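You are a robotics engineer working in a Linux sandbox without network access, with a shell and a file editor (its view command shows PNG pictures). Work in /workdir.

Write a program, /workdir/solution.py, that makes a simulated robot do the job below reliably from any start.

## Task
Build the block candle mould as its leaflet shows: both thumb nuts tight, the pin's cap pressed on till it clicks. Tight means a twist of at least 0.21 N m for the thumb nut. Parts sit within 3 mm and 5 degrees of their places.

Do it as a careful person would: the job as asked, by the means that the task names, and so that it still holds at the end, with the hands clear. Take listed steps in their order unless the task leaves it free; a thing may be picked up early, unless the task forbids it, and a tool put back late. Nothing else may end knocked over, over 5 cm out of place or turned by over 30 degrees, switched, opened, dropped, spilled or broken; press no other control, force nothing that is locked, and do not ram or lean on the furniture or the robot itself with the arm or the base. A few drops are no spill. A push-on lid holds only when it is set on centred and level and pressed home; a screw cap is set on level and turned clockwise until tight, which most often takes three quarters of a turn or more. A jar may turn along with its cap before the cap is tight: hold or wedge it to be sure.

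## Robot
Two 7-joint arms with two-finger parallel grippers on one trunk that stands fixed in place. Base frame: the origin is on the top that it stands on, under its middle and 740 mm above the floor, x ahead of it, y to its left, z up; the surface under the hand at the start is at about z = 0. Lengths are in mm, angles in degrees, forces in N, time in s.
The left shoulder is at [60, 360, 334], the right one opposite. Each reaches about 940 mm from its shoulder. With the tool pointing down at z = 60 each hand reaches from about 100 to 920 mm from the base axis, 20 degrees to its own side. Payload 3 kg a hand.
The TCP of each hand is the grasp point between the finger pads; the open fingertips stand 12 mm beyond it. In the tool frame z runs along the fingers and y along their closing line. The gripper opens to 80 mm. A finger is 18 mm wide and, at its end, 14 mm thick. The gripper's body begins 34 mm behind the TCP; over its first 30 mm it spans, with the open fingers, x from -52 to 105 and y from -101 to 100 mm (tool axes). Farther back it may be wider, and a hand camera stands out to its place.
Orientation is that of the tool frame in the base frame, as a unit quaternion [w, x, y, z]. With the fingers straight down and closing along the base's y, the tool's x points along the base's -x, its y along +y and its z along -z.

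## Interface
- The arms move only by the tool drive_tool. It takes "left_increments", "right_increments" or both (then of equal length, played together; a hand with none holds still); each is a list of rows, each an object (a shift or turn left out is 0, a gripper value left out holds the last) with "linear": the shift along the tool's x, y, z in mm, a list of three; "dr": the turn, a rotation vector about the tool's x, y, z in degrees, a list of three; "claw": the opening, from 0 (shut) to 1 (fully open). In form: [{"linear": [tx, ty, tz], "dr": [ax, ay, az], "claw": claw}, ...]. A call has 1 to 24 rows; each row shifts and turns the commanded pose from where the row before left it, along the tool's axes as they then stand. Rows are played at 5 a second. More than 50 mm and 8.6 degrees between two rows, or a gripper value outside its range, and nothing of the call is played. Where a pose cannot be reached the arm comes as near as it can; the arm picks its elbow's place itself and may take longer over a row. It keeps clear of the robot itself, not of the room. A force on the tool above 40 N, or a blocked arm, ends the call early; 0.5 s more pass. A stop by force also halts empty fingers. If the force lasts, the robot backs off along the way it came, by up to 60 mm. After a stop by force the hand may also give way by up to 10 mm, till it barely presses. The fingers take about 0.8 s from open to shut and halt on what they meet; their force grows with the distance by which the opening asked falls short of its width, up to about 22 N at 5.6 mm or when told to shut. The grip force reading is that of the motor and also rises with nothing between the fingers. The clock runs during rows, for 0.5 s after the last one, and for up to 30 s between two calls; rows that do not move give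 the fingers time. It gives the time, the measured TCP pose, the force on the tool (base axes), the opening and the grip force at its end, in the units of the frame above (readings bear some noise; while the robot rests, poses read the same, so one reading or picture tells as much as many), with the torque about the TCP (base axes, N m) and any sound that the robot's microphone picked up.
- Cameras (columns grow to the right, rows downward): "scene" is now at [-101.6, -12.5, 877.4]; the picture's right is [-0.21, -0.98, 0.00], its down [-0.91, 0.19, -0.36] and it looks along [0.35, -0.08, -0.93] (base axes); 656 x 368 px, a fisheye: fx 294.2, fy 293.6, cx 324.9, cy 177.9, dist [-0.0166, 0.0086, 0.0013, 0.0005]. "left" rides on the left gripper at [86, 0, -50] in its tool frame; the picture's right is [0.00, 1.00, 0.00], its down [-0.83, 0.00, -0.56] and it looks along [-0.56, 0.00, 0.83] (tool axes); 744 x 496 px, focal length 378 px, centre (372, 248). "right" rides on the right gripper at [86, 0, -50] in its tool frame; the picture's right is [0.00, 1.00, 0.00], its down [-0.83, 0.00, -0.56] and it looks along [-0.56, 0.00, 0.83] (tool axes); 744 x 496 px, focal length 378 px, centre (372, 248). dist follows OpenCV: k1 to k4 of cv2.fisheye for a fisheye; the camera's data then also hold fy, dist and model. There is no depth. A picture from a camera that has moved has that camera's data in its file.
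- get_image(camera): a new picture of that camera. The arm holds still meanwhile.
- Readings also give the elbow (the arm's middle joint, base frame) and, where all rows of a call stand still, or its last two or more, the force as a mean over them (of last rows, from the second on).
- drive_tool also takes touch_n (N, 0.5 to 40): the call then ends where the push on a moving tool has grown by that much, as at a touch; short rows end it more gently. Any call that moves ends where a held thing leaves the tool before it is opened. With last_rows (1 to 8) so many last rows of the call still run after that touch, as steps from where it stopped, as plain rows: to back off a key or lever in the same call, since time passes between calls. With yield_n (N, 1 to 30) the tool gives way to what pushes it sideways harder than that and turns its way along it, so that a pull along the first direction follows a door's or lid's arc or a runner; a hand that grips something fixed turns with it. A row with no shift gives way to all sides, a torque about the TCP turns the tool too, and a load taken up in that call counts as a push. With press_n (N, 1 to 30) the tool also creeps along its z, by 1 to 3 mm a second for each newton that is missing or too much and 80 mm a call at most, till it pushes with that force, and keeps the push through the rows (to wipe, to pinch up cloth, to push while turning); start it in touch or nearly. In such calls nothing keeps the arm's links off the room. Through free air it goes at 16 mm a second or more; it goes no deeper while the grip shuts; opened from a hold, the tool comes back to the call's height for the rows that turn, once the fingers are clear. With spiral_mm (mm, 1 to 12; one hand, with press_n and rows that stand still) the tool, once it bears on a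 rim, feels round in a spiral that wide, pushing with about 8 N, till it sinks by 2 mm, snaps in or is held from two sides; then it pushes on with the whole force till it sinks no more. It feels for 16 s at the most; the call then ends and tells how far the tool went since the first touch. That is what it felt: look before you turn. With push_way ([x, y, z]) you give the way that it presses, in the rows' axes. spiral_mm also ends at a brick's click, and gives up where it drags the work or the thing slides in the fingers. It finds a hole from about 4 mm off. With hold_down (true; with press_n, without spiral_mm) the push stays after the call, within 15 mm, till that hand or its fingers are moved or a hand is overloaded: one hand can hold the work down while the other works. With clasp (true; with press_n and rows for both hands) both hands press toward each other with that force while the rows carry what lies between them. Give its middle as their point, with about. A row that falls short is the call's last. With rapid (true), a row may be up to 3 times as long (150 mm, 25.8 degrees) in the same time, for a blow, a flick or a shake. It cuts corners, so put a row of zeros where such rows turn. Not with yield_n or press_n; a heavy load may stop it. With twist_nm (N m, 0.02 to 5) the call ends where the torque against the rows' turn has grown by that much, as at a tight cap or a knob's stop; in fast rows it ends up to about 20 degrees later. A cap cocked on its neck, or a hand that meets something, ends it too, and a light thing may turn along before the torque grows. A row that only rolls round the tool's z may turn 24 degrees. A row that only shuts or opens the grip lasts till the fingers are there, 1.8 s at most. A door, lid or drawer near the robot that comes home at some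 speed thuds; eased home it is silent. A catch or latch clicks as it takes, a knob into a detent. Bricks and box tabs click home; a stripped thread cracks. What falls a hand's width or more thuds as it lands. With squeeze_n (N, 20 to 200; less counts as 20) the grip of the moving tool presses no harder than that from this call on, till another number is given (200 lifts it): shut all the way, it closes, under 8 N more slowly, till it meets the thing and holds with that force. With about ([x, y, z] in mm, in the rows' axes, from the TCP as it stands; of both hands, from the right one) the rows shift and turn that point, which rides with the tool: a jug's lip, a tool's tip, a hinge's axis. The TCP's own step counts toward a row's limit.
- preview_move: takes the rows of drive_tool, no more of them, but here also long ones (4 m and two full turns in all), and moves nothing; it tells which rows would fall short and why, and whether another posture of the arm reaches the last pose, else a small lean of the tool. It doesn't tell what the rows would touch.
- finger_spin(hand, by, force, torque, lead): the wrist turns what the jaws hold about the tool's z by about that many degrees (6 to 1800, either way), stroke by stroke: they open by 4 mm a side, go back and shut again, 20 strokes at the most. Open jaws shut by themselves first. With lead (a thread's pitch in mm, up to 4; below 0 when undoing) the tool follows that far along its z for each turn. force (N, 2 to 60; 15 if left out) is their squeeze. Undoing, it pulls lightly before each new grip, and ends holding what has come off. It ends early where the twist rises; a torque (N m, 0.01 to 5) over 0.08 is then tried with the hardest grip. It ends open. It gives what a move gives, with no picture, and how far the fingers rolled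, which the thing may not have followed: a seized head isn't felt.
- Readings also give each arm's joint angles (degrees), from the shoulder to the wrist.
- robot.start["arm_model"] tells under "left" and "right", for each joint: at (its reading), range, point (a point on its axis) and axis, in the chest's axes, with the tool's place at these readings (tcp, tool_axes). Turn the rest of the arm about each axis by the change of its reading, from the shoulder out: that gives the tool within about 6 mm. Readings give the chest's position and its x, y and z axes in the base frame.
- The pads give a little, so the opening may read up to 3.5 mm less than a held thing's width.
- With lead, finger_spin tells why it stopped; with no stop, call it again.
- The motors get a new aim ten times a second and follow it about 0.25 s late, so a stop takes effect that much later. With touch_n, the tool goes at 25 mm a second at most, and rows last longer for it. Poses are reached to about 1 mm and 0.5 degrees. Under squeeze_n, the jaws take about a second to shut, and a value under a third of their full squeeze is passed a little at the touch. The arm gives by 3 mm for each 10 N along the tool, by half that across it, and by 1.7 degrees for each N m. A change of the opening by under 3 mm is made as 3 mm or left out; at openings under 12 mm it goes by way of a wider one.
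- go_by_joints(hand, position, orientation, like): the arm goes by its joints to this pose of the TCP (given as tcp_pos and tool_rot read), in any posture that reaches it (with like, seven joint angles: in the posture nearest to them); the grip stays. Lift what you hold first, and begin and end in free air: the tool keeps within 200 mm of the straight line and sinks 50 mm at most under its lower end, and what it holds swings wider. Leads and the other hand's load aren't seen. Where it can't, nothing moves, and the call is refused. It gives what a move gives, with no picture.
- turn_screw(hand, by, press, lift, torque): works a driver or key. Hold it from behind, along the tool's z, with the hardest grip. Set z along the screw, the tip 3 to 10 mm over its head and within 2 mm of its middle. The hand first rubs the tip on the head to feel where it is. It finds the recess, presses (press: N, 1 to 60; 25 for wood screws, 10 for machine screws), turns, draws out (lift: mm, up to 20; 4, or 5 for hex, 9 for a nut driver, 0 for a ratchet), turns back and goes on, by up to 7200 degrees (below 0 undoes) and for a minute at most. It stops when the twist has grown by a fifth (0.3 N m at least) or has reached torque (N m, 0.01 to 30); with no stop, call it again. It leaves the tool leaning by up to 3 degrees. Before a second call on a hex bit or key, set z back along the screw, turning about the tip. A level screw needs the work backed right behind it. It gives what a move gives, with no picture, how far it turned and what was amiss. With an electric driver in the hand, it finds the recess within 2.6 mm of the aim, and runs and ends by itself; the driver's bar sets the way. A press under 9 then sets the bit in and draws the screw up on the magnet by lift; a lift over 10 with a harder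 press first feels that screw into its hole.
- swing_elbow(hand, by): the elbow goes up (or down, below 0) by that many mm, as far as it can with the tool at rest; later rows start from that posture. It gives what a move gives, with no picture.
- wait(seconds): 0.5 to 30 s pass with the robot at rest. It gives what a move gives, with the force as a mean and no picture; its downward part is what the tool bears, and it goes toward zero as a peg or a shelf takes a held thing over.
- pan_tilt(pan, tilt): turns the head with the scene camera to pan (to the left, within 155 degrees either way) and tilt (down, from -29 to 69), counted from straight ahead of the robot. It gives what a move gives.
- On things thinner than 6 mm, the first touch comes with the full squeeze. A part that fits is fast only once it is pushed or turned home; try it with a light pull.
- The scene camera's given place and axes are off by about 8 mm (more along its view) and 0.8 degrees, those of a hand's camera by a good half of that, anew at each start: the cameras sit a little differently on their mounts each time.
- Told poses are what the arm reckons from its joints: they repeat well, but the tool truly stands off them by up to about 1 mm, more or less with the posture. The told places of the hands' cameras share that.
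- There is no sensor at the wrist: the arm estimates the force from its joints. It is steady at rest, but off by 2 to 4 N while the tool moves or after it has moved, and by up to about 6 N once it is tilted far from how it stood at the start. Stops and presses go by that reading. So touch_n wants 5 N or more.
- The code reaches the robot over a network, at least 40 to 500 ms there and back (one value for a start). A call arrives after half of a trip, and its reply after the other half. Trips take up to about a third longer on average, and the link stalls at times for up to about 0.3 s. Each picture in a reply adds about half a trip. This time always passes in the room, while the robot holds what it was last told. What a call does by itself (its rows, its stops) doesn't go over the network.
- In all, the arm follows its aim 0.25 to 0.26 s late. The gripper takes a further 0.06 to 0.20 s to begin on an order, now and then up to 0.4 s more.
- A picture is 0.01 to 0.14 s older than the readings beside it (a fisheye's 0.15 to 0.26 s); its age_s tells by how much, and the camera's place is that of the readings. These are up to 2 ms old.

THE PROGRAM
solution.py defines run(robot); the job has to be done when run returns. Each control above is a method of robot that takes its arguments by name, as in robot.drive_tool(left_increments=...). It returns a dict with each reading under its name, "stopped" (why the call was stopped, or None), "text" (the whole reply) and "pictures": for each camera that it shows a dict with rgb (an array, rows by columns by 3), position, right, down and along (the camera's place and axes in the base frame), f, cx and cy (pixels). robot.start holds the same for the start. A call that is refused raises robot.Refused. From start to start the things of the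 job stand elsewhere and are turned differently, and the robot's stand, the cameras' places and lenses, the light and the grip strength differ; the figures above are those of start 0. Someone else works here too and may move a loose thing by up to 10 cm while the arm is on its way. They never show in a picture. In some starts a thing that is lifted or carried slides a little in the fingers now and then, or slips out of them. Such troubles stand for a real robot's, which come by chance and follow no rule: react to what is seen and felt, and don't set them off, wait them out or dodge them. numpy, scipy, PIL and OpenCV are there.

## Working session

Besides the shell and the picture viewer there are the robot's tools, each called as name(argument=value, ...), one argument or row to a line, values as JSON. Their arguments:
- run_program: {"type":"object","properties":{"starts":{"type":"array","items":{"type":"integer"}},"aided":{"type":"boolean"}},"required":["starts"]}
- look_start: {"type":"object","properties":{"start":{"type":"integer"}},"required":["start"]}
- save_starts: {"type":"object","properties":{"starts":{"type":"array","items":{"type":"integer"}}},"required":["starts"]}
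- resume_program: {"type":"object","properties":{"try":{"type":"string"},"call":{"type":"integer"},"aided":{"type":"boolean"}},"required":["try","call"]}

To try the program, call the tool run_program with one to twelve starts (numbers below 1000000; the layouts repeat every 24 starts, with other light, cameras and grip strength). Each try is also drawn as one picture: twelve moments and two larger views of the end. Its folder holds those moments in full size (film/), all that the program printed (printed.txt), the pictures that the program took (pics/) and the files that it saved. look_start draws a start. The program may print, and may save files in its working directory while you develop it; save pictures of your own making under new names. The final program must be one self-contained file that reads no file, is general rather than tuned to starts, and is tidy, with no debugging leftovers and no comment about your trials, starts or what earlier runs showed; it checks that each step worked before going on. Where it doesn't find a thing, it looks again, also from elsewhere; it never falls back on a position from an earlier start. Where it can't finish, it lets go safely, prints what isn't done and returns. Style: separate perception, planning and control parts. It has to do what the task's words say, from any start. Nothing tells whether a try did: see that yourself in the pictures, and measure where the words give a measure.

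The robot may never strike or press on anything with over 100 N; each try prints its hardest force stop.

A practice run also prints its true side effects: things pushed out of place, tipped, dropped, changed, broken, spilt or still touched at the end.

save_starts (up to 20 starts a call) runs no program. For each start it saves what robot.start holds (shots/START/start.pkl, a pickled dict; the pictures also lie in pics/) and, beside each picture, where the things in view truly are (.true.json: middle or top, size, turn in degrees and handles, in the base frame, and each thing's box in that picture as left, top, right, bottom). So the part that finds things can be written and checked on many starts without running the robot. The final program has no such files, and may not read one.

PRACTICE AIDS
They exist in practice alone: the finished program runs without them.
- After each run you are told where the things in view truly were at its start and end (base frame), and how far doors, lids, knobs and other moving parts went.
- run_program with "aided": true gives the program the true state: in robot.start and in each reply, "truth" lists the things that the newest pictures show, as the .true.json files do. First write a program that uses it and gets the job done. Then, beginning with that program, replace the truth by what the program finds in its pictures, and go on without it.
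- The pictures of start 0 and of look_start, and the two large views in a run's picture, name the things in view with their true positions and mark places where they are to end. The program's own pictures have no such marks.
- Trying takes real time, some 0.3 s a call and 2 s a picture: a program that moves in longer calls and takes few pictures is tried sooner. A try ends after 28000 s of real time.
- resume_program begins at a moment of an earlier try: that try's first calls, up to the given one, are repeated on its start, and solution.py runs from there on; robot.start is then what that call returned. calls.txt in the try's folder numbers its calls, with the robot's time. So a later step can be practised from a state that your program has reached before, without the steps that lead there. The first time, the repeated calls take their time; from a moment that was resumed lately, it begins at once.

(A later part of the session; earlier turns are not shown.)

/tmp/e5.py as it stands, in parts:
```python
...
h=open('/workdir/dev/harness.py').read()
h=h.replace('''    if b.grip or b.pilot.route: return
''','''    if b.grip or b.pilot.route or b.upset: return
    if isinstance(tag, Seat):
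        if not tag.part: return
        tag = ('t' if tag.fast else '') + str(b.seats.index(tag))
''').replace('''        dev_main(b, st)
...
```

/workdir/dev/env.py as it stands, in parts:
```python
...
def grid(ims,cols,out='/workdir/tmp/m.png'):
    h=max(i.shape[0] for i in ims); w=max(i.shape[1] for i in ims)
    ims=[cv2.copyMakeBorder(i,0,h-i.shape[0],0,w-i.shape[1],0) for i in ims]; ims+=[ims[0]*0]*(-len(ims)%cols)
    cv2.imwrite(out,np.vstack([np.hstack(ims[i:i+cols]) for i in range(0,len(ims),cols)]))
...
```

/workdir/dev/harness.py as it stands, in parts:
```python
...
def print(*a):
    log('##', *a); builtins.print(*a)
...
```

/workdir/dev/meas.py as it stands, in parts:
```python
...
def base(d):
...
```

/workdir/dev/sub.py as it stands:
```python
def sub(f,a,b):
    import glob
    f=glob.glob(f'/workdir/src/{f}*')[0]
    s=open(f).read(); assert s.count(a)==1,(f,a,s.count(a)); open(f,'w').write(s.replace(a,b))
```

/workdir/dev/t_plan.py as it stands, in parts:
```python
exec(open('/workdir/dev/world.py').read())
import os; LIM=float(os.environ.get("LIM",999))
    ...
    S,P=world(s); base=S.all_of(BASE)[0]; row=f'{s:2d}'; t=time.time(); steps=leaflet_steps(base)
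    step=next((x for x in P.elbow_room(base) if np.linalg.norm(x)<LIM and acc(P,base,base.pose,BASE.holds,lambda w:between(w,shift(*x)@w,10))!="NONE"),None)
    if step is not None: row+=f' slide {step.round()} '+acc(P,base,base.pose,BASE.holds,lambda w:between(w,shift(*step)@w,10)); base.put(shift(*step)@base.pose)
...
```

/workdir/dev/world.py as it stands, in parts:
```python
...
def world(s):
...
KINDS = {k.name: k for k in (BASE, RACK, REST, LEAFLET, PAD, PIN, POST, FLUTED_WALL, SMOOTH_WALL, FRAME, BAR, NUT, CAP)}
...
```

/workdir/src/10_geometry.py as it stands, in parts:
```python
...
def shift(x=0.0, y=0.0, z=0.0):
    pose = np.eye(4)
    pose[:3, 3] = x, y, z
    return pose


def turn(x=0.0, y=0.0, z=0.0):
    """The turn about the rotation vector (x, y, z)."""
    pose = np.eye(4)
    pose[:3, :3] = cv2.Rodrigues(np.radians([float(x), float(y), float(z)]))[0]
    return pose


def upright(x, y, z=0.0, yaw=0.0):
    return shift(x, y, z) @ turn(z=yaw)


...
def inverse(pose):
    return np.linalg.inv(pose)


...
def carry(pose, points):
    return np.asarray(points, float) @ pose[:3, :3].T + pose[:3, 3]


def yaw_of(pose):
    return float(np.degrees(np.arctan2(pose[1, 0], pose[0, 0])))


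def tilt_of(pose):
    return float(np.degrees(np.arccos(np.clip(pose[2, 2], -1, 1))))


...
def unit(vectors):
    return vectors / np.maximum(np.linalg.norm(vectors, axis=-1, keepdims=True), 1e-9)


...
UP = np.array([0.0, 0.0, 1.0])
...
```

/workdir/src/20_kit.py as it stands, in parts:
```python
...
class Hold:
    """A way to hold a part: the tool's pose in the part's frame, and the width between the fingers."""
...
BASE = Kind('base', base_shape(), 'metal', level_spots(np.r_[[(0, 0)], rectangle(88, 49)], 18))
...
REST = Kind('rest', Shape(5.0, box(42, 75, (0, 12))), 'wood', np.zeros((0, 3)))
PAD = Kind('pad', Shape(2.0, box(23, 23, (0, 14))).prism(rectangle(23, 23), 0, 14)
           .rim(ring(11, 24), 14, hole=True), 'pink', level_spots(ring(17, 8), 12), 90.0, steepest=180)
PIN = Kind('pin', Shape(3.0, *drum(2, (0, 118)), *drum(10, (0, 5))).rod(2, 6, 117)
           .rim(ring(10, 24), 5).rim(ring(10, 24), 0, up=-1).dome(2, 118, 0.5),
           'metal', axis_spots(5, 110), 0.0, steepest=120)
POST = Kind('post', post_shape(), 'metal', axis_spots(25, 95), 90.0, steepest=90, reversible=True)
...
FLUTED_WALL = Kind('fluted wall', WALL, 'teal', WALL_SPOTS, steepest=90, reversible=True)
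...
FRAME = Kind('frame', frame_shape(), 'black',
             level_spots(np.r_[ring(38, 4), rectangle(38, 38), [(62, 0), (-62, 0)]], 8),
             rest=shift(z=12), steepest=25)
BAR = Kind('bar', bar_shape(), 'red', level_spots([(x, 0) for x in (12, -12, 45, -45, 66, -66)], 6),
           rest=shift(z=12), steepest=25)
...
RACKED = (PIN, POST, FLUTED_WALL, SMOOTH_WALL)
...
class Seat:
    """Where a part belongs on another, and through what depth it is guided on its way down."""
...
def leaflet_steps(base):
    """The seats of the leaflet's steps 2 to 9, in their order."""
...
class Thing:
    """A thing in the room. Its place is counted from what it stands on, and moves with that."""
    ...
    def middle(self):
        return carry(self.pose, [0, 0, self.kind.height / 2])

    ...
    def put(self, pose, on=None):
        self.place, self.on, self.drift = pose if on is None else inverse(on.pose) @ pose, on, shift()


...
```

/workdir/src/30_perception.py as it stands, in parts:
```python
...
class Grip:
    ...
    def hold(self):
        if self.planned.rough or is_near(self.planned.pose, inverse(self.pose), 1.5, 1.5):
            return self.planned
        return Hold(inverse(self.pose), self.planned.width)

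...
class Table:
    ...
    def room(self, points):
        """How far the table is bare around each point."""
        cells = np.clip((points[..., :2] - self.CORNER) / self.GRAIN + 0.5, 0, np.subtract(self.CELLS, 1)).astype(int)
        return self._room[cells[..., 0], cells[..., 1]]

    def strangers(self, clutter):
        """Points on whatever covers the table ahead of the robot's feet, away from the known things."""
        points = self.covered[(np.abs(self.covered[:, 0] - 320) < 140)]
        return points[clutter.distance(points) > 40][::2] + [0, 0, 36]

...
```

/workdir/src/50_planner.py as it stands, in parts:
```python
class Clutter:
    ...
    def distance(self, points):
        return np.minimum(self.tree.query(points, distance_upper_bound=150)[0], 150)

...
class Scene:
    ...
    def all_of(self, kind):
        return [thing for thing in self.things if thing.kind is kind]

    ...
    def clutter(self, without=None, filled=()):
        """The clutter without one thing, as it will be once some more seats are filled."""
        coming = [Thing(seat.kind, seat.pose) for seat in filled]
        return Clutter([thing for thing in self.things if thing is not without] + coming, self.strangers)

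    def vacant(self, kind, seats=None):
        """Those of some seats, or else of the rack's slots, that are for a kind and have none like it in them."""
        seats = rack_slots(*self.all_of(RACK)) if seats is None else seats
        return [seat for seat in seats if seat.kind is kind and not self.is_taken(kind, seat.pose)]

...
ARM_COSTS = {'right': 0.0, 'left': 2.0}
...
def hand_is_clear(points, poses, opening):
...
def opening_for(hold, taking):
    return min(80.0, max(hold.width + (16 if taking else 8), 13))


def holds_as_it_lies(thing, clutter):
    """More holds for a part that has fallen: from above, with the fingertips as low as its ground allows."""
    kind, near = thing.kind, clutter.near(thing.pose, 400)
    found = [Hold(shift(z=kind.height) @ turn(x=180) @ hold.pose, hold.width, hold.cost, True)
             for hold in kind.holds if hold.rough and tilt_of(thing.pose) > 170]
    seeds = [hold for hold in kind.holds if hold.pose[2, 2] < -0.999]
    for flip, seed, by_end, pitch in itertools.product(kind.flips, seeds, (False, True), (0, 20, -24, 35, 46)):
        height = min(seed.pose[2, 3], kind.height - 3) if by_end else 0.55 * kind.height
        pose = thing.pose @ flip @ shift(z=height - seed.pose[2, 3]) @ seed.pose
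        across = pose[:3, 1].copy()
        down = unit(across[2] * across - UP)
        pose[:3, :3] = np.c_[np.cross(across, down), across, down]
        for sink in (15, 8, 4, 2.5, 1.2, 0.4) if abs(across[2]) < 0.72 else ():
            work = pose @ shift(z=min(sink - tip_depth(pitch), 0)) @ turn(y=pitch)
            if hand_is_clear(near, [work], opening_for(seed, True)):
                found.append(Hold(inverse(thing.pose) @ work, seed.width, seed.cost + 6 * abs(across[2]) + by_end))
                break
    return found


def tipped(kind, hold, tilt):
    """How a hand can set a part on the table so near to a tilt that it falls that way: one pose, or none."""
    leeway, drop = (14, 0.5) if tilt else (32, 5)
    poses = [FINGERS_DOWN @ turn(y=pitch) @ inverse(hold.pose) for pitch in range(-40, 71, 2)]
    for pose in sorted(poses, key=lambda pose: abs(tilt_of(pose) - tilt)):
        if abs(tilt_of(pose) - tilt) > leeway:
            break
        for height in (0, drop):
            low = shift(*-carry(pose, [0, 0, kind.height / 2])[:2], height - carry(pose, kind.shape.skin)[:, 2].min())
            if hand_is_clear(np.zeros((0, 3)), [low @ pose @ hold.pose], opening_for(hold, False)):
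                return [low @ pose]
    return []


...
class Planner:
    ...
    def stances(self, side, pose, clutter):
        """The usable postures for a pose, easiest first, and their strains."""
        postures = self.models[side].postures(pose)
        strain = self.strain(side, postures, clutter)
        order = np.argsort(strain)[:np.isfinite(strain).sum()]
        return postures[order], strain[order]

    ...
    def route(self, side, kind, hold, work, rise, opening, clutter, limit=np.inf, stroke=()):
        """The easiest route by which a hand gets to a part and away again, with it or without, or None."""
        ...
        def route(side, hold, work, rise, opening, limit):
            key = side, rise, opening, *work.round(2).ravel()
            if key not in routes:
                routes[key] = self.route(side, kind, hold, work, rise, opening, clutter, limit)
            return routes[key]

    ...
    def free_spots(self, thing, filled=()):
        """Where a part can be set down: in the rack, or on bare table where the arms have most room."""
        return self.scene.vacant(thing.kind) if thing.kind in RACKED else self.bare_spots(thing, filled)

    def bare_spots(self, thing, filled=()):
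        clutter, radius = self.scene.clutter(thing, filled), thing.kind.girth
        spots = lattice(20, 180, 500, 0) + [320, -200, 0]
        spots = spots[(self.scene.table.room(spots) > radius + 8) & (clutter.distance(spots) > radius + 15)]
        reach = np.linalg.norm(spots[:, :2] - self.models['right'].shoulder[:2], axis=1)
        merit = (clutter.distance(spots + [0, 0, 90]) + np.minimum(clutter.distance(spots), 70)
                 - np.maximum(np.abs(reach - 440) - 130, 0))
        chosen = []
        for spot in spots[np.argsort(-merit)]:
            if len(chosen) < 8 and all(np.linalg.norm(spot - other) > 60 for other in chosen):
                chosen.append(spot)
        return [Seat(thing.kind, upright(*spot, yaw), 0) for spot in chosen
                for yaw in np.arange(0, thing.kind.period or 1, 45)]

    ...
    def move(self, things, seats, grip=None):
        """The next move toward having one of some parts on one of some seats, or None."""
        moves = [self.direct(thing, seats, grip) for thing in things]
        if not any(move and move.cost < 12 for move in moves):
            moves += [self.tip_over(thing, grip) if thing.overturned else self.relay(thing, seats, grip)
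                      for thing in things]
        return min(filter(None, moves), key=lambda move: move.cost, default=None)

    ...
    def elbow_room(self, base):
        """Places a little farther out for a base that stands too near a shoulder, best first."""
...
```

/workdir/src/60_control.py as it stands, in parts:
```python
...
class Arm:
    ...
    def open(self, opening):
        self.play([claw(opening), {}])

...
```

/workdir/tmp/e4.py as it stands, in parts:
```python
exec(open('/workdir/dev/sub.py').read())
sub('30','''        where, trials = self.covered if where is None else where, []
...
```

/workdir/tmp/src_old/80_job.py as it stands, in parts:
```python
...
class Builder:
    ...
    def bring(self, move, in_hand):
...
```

```bash
cd /workdir && sed -i 's/step=next((x for x in P.elbow_room(base) if/step=next((x for x in [p-base.pose[:3,3] for p in P.elbow_room(base)] if/' dev/t_plan.py && cat > dev/t_fall.py <<'P'
# t_fall.py kind first count : plans for parts that lie anyhow on the bare table
exec(open('/workdir/dev/world.py').read())
def settle(kind,pose,goal):
    ax=unit(np.cross(UP,pose[:3,2])); R=turn(*(ax*(goal-tilt_of(pose))))
    p=shift(*pose[:3,3])@R@shift(*-pose[:3,3])@pose
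    return shift(z=-carry(p,kind.shape.skin)[:,2].min())@p
WC={}
def case(kind,n):
    rng=np.random.default_rng(n); s=int(rng.integers(24))
    S,P=world(s); base=S.all_of(BASE)[0]; S.strangers=S.table.strangers(S.clutter())
    for p in P.elbow_room(base)[:1]: base.put(shift(*(p-base.pose[:3,3]))@base.pose)
    fr,ba=S.all_of(FRAME)[0].pose,S.all_of(BAR)[0].pose
    S.things.append(Thing(REST,upright(*carry(fr,[0,26*np.sign(carry(inverse(fr),ba[:3,3])[1]),0])[:2],0,yaw_of(fr))))
    steps=leaflet_steps(base); mine=[x for x in steps if x.kind is kind]; seat=mine[int(rng.integers(len(mine)))]
    for x in steps[:steps.index(seat)]:
        t=[t for t in S.all_of(x.kind) if t.on is not base][-1]; t.place,t.on=x.place,base; x.part=t
    th=[t for t in S.all_of(kind) if t.on is not base][0]; src=th.pose[:2,3].copy(); cl=S.clutter(th)
    while True:
        at=src+rng.uniform(0,1)*(seat.pose[:2,3]-src)+rng.normal(0,80,2)
        tilt={PIN:94.0,POST:90,FLUTED_WALL:90}.get(kind,rng.choice([90,180]) if kind is not PAD else 180)
        if kind in (FRAME,BAR): tilt=0
        p=turn(z=rng.uniform(0,360))@turn(x=tilt)@shift(z=-kind.height/2); p=shift(*at,-carry(p,kind.shape.skin)[:,2].min())@p
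        sk=carry(p,kind.shape.skin)
        if cl.distance(sk).min()>6 and S.table.room(sk).min()>0: break
    th.put(p); return s,S,P,th,seat,steps
if sys.argv[0].endswith('t_fall.py'):
  kind=KINDS[sys.argv[1]]; ok=0
  for n in range(int(sys.argv[2]),int(sys.argv[2])+int(sys.argv[3])):
    s,S,P,th,seat,steps=case(kind,n); out=f'{n} L{s} {th.middle[:2].round()} gap {S.clutter(th).distance(carry(th.pose,kind.shape.skin)).min():.0f} tilt {tilt_of(th.pose):.0f}:'; t=time.time()
    for k in range(5):
        m=P.move([th],[seat])
        if not m: out+=' NONE'; break
        pose=m.seat.pose@m.twin
        out+=f" {m.bring.side[0]}{[round(np.degrees(np.arcsin(r.work[2,0]))) for r in (m.fetch,m.bring)]}({m.cost:.0f})>{m.seat.on.kind.name if m.seat.on else 'table'}"
        if m.seat is seat: ok+=1; break
        th.put(settle(kind,pose,m.seat.tilt) if m.seat.tilt else upright(*pose[:2,3],0,20) if m.seat.tilt==0 else m.seat.pose if m.seat.on else pose,m.seat.on)
    print(out,f'{time.time()-t:.0f}s',flush=True)
  print('ok',ok)
P
export OMP_NUM_THREADS=1; (timeout 550 python3 dev/t_fall.py "fluted wall" 0 24 > tmp/f1.txt 2>&1 &) ; timeout 550 python3 dev/t_fall.py post 0 24 > tmp/f2.txt 2>&1; sleep 20; cat tmp/f1.txt tmp/f2.txt
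```

```text
0 L20 [ 428. -278.] gap 15 tilt 90: NONE 4s
1 L11 [ 164. -128.] gap 51 tilt 90: r[-24, 66](6)>base 3s
2 L20 [ 460. -147.] gap 18 tilt 90: NONE 2s
3 L19 [ 262. -200.] gap 20 tilt 90: l[-24, 66](8)>base 1s
4 L17 [ 64. -60.] gap 7 tilt 90: NONE 2s
5 L16 [196. -81.] gap 15 tilt 90: NONE 1s
6 L10 [ 163. -252.] gap 10 tilt 90: NONE 2s
7 L22 [ 53. -98.] gap 28 tilt 90: NONE 2s
8 L17 [ 185. -139.] gap 16 tilt 90: NONE 1s
9 L10 [ 535. -171.] gap 11 tilt 90: r[0, 90](10)>rack r[0, 0](2)>base 1s
10 L18 [ 92. -34.] gap 46 tilt 90: r[0, 90](8)>rack r[12, 12](3)>base 3s
11 L3 [434.  62.] gap 23 tilt 90: r[0, 90](7)>rack r[0, 0](1)>base 1s
12 L14 [172. -40.] gap 29 tilt 90: l[35, -55](6)>base 3s
13 L21 [ 173. -281.] gap 15 tilt 90: NONE 2s
14 L3 [412.  81.] gap 8 tilt 90: r[35, -55](4)>base 1s
15 L22 [453.   8.] gap 15 tilt 90: NONE 2s
16 L12 [ 236. -431.] gap 60 tilt 90: r[46, -44](3)>base 1s
17 L17 [ 137. -102.] gap 44 tilt 90: r[-24, 66](7)>rack r[0, 0](1)>base 3s
18 L21 [ 126. -235.] gap 52 tilt 90: NONE 2s
19 L14 [ 450. -103.] gap 40 tilt 90: NONE 1s
20 L21 [ 179. -395.] gap 30 tilt 90: NONE 2s
21 L7 [ 61. -99.] gap 47 tilt 90: NONE 3s
22 L18 [454.  23.] gap 7 tilt 90: NONE 1s
/workdir/dev/t_fall.py:34: RuntimeWarning: invalid value encountered in arcsin
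  out+=f" {m.bring.side[0]}{[round(np.degrees(np.arcsin(r.work[2,0]))) for r in (m.fetch,m.bring)]}({m.cost:.0f})>{m.seat.on.kind.name if m.seat.on else 'table'}"
Traceback (most recent call last):
  File "/workdir/dev/t_fall.py", line 34, in <module>
    out+=f" {m.bring.side[0]}{[round(np.degrees(np.arcsin(r.work[2,0]))) for r in (m.fetch,m.bring)]}({m.cost:.0f})>{m.seat.on.kind.name if m.seat.on else 'table'}"
                               ~~~~~^^^^^^^^^^^^^^^^^^^^^^^^^^^^^^^^^^^^
ValueError: cannot convert float NaN to integer
0 L20 [ 377. -318.] gap 30 tilt 90: r[0, 90](2)>base 1s
1 L11 [407.  39.] gap 15 tilt 90: r[46, -44](0)>base 1s
2 L20 [ 279. -310.] gap 9 tilt 90: l[0, 90](15)>rack l[12, 12](3)>base 9s
3 L19 [341.  -4.] gap 8 tilt 90: l[35, -55](4)>base 1s
4 L17 [464. -25.] gap 25 tilt 90: r[46, -44](1)>base 0s
5 L16 [455. -67.] gap 32 tilt 90: r[35, -55](1)>base 0s
6 L10 [497. -64.] gap 36 tilt 90: r[-24, 66](1)>base 1s
7 L22 [162.  96.] gap 8 tilt 90: NONE 6s
8 L17 [ 149. -163.] gap 45 tilt 90: l[-24, 66](4)>base 1s
9 L10 [ 475. -322.] gap 13 tilt 90: NONE 4s
10 L18 [ 237. -249.] gap 21 tilt 90: r[46, -44](4)>base 1s
11 L3 [ 278. -124.] gap 11 tilt 90: NONE 2s
12 L14 [170. -31.] gap 44 tilt 90: l[-24, 66](3)>base 3s
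13 L21 [ 498. -342.] gap 11 tilt 90: NONE 5s
14 L3 [ 178. -174.] gap 63 tilt 90: l[-24, 66](3)>base 4s
15 L22 [ 63. -69.] gap 24 tilt 90: NONE 6s
16 L12 [411. -56.] gap 9 tilt 90: NONE 7s
17 L17 [183. -89.] gap 26 tilt 90: r[46, -44](1)>base 1s
18 L21 [ 509. -165.] gap 13 tilt 90: NONE 5s
19 L14 [191. -50.] gap 10 tilt 90: l[-24, 66](3)>base 4s
20 L21 [ 183. -359.] gap 21 tilt 90: NONE 5s
21 L7 [404.  56.] gap 27 tilt 90: r[-24, 66](2)>base 1s
22 L18 [404. -82.] gap 21 tilt 90: l[0, 90](13)>rack r[0, 0](1)>base 2s
23 L0 [482. -84.] gap 7 tilt 90: NONE 3s
ok 15
```

```bash
cd /workdir && python3 - <<'P'
exec(open('dev/sub.py').read())
sub('50','''    for flip, seed, by_end, pitch in itertools.product(kind.flips, seeds, (False, True), (0, 20, -24, 35, 46)):
        height = min(seed.pose[2, 3], kind.height - 3) if by_end else 0.55 * kind.height
        pose =''','''    for flip, seed, share, pitch in itertools.product(kind.flips, seeds, (0.55, 0.75, 1), (0, 20, -12, -24, 35, 46)):
        height = share * kind.height if share < 1 else min(seed.pose[2, 3], kind.height - 3)
        pose =''')
sub('50','''                found.append(Hold(inverse(thing.pose) @ work, seed.width, seed.cost + 6 * abs(across[2]) + by_end))
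''','''                cost = seed.cost + 6 * abs(across[2]) + 2 * share - 1
                found += [Hold(inverse(thing.pose) @ work, seed.width, cost + 5 * rough, rough)
                          for rough in (False, True)]
''')
sub('50','''def tipped(kind, hold, tilt):''','''def on_table(kind, pose):
    """A part's pose, moved till the part rests on the table with its middle over the origin."""
    return shift(*-carry(pose, [0, 0, kind.height / 2])[:2], -carry(pose, kind.shape.skin)[:, 2].min()) @ pose


def tipped(kind, hold, tilt):''')
sub('50','''        for height in (0, drop):
            low = shift(*-carry(pose, [0, 0, kind.height / 2])[:2], height - carry(pose, kind.shape.skin)[:, 2].min())
            if hand_is_clear(np.zeros((0, 3)), [low @ pose @ hold.pose], opening_for(hold, False)):
                return [low @ pose]''','''        for low in (shift(z=height) @ on_table(kind, pose) for height in (0, drop)):
            if hand_is_clear(np.zeros((0, 3)), [low @ hold.pose], opening_for(hold, False)):
                return [low]''')
sub('50','''        return self.scene.vacant(thing.kind) if thing.kind in RACKED else self.bare_spots(thing, filled)

    def bare_spots(self, thing, filled=()):
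        clutter, radius = self.scene.clutter(thing, filled), thing.kind.girth
''','''        slots = self.scene.vacant(thing.kind)
        return slots + (self.bare_spots(thing, filled) if thing.fallen or not slots else [])

    def bare_spots(self, thing, filled=()):
        """Seats on the table, where a long part that has fallen lies, and any other part stands."""
        kind, clutter, lies = thing.kind, self.scene.clutter(thing, filled), thing.fallen and thing.kind in RACKED
        rest = on_table(kind, turn(x=lies * (94 if kind is PIN else 90)))
        radius = np.linalg.norm(carry(rest, kind.shape.corners)[:, :2], axis=1).max()
''')
sub('50','''        return [Seat(thing.kind, upright(*spot, yaw), 0) for spot in chosen
                for yaw in np.arange(0, thing.kind.period or 1, 45)]''','''        yaws = np.arange(0, 360 / len(kind.flips) if lies else kind.period or 1, 45)
        return [Seat(kind, upright(*spot, yaw) @ rest, 0) for spot in chosen for yaw in yaws]''')
s=open('dev/t_fall.py').read()
s=s.replace("np.arcsin(r.work[2,0])","np.arcsin(np.clip(r.work[2,0],-1,1))")
open('dev/t_fall.py','w').write(s)
P
export OMP_NUM_THREADS=1; (timeout 560 python3 dev/t_fall.py "fluted wall" 0 24 > tmp/f1.txt 2>&1 &) ; timeout 560 python3 dev/t_fall.py post 0 24 > tmp/f2.txt 2>&1; sleep 15; cat tmp/f1.txt; grep -v "]([0-9]*)>base [0-9]*s" tmp/f2.txt; grep table tmp/f2.txt
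```

```text
0 L20 [ 428. -278.] gap 15 tilt 90: r[20, 20](8)>table r[35, -55](5)>base 12s
1 L11 [ 164. -128.] gap 51 tilt 90: r[-24, 66](6)>base 3s
2 L20 [ 460. -147.] gap 18 tilt 90: r[-12, 78](9)>rack r[25, 25](4)>base 4s
3 L19 [ 262. -200.] gap 20 tilt 90: l[-24, 66](8)>base 1s
4 L17 [ 64. -60.] gap 7 tilt 90: r[-24, 66](7)>rack r[0, 0](1)>base 4s
5 L16 [196. -81.] gap 15 tilt 90: r[0, 0](7)>table r[-24, 66](3)>base 4s
6 L10 [ 163. -252.] gap 10 tilt 90: NONE 55s
7 L22 [ 53. -98.] gap 28 tilt 90: NONE 50s
8 L17 [ 185. -139.] gap 16 tilt 90: NONE 46s
9 L10 [ 535. -171.] gap 11 tilt 90: r[-12, 78](7)>rack r[0, 0](2)>base 2s
10 L18 [ 92. -34.] gap 46 tilt 90: r[-12, 78](9)>rack r[12, 12](3)>base 4s
11 L3 [434.  62.] gap 23 tilt 90: r[-12, 78](5)>rack r[0, 0](1)>base 1s
12 L14 [172. -40.] gap 29 tilt 90: l[35, -55](6)>base 3s
13 L21 [ 173. -281.] gap 15 tilt 90: NONE 76s
14 L3 [412.  81.] gap 8 tilt 90: r[35, -55](4)>base 1s
15 L22 [453.   8.] gap 15 tilt 90: NONE 50s
16 L12 [ 236. -431.] gap 60 tilt 90: r[46, -44](3)>base 2s
17 L17 [ 137. -102.] gap 44 tilt 90: r[-24, 66](6)>rack r[0, 0](1)>base 5s
18 L21 [ 126. -235.] gap 52 tilt 90: NONE 72s
19 L14 [ 450. -103.] gap 40 tilt 90: r[20, 20](10)>table r[-24, 66](3)>base 10s
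20 L21 [ 179. -395.] gap 30 tilt 90: NONE 70s
21 L7 [ 61. -99.] gap 47 tilt 90: NONE 15s
22 L18 [454.  23.] gap 7 tilt 90: r[-12, 78](6)>rack r[0, 0](1)>base 2s
23 L0 [110.  44.] gap 60 tilt 90: r[-12, 78](13)>rack l[0, 0](4)>base 4s
ok 16
7 L22 [162.  96.] gap 8 tilt 90: NONE 92s
9 L10 [ 475. -322.] gap 13 tilt 90: NONE 64s
11 L3 [ 278. -124.] gap 11 tilt 90: NONE 38s
13 L21 [ 498. -342.] gap 11 tilt 90: NONE 54s
15 L22 [ 63. -69.] gap 24 tilt 90: NONE 94s
16 L12 [411. -56.] gap 9 tilt 90: NONE 117s
```

```bash
cd /workdir && cat > dev/t_fallwhy.py <<'P'
exec(open('/workdir/dev/t_fall.py').read())
kind=KINDS[sys.argv[1]]; ims=[]
for n in map(int,sys.argv[2:]):
    s,S,P,th,seat,steps=case(kind,n); cl=S.clutter(th); H=[h for h in holds_as_it_lies(th,cl) if not h.rough]
    st=[(side,h) for side in ARM_COSTS for h in H if len(P.stances(side,th.pose@h.pose,cl)[0])]
    rt=[1 for side,h in st if P.route(side,kind,h,th.pose@h.pose,6,opening_for(h,True),cl)]
    spots=P.bare_spots(th)
    print(n,'L',s,th.middle.round(),'holds',len(H),'stances',len(st),'routes',len(rt),'spots',len(spots),flush=True)
    im=np.full((400,400,3),255,np.uint8); f=lambda p:(int(200-(p[1]-th.middle[1])),int(200-(p[0]-th.middle[0])))
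    for p in cl.points[np.argsort(cl.points[:,2])]: cv2.circle(im,f(p),2,(int(max(0,200-p[2]*2)),int(max(0,200-p[2]*2)),200 if p[2]<40 else 60),-1)
    for p in carry(th.pose,kind.shape.skin): cv2.circle(im,f(p),2,(0,180,0),-1)
    for c in ((60,-360),(60,360),(-20,0)): cv2.circle(im,f(c),90 if c[1] else 55,(0,0,0),1)
    cv2.putText(im,str(n),(5,20),0,0.7,(0,0,0),2); ims.append(im)
grid(ims,4)
P
export OMP_NUM_THREADS=1; python3 dev/t_fallwhy.py "fluted wall" 6 7 8 13 15 18 20 21; cp tmp/m.png tmp/m1.png; python3 dev/t_fallwhy.py post 7 9 11 13 15 16 18 23;  python3 -c "
import cv2,numpy as np
a,b=cv2.imread('tmp/m1.png'),cv2.imread('tmp/m.png'); cv2.imwrite('tmp/m.png',cv2.resize(np.vstack([a,b]),None,fx=0.75,fy=0.75,interpolation=cv2.INTER_AREA))"
```

```text
6 L 10 [ 163. -252.    2.] holds 33 stances 0 routes 0 spots 32
7 L 22 [ 53. -98.   2.] holds 1 stances 0 routes 0 spots 28
8 L 17 [ 185. -139.    2.] holds 0 stances 0 routes 0 spots 28
13 L 21 [ 173. -281.    2.] holds 34 stances 0 routes 0 spots 32
15 L 22 [453.   8.   2.] holds 0 stances 0 routes 0 spots 28
18 L 21 [ 126. -235.    2.] holds 47 stances 0 routes 0 spots 32
20 L 21 [ 179. -395.    2.] holds 30 stances 0 routes 0 spots 32
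21 L 7 [ 61. -99.   2.] holds 52 stances 31 routes 29 spots 8
7 L 22 [162.  96.   9.] holds 2 stances 0 routes 0 spots 32
9 L 10 [ 475. -322.    9.] holds 0 stances 0 routes 0 spots 32
11 L 3 [ 278. -124.    9.] holds 0 stances 0 routes 0 spots 32
13 L 21 [ 498. -342.    9.] holds 0 stances 0 routes 0 spots 32
15 L 22 [ 63. -69.   9.] holds 19 stances 2 routes 1 spots 32
16 L 12 [411. -56.   9.] holds 0 stances 0 routes 0 spots 32
18 L 21 [ 509. -165.    9.] holds 3 stances 6 routes 6 spots 32
23 L 0 [482. -84.   9.] holds 9 stances 18 routes 18 spots 32
```

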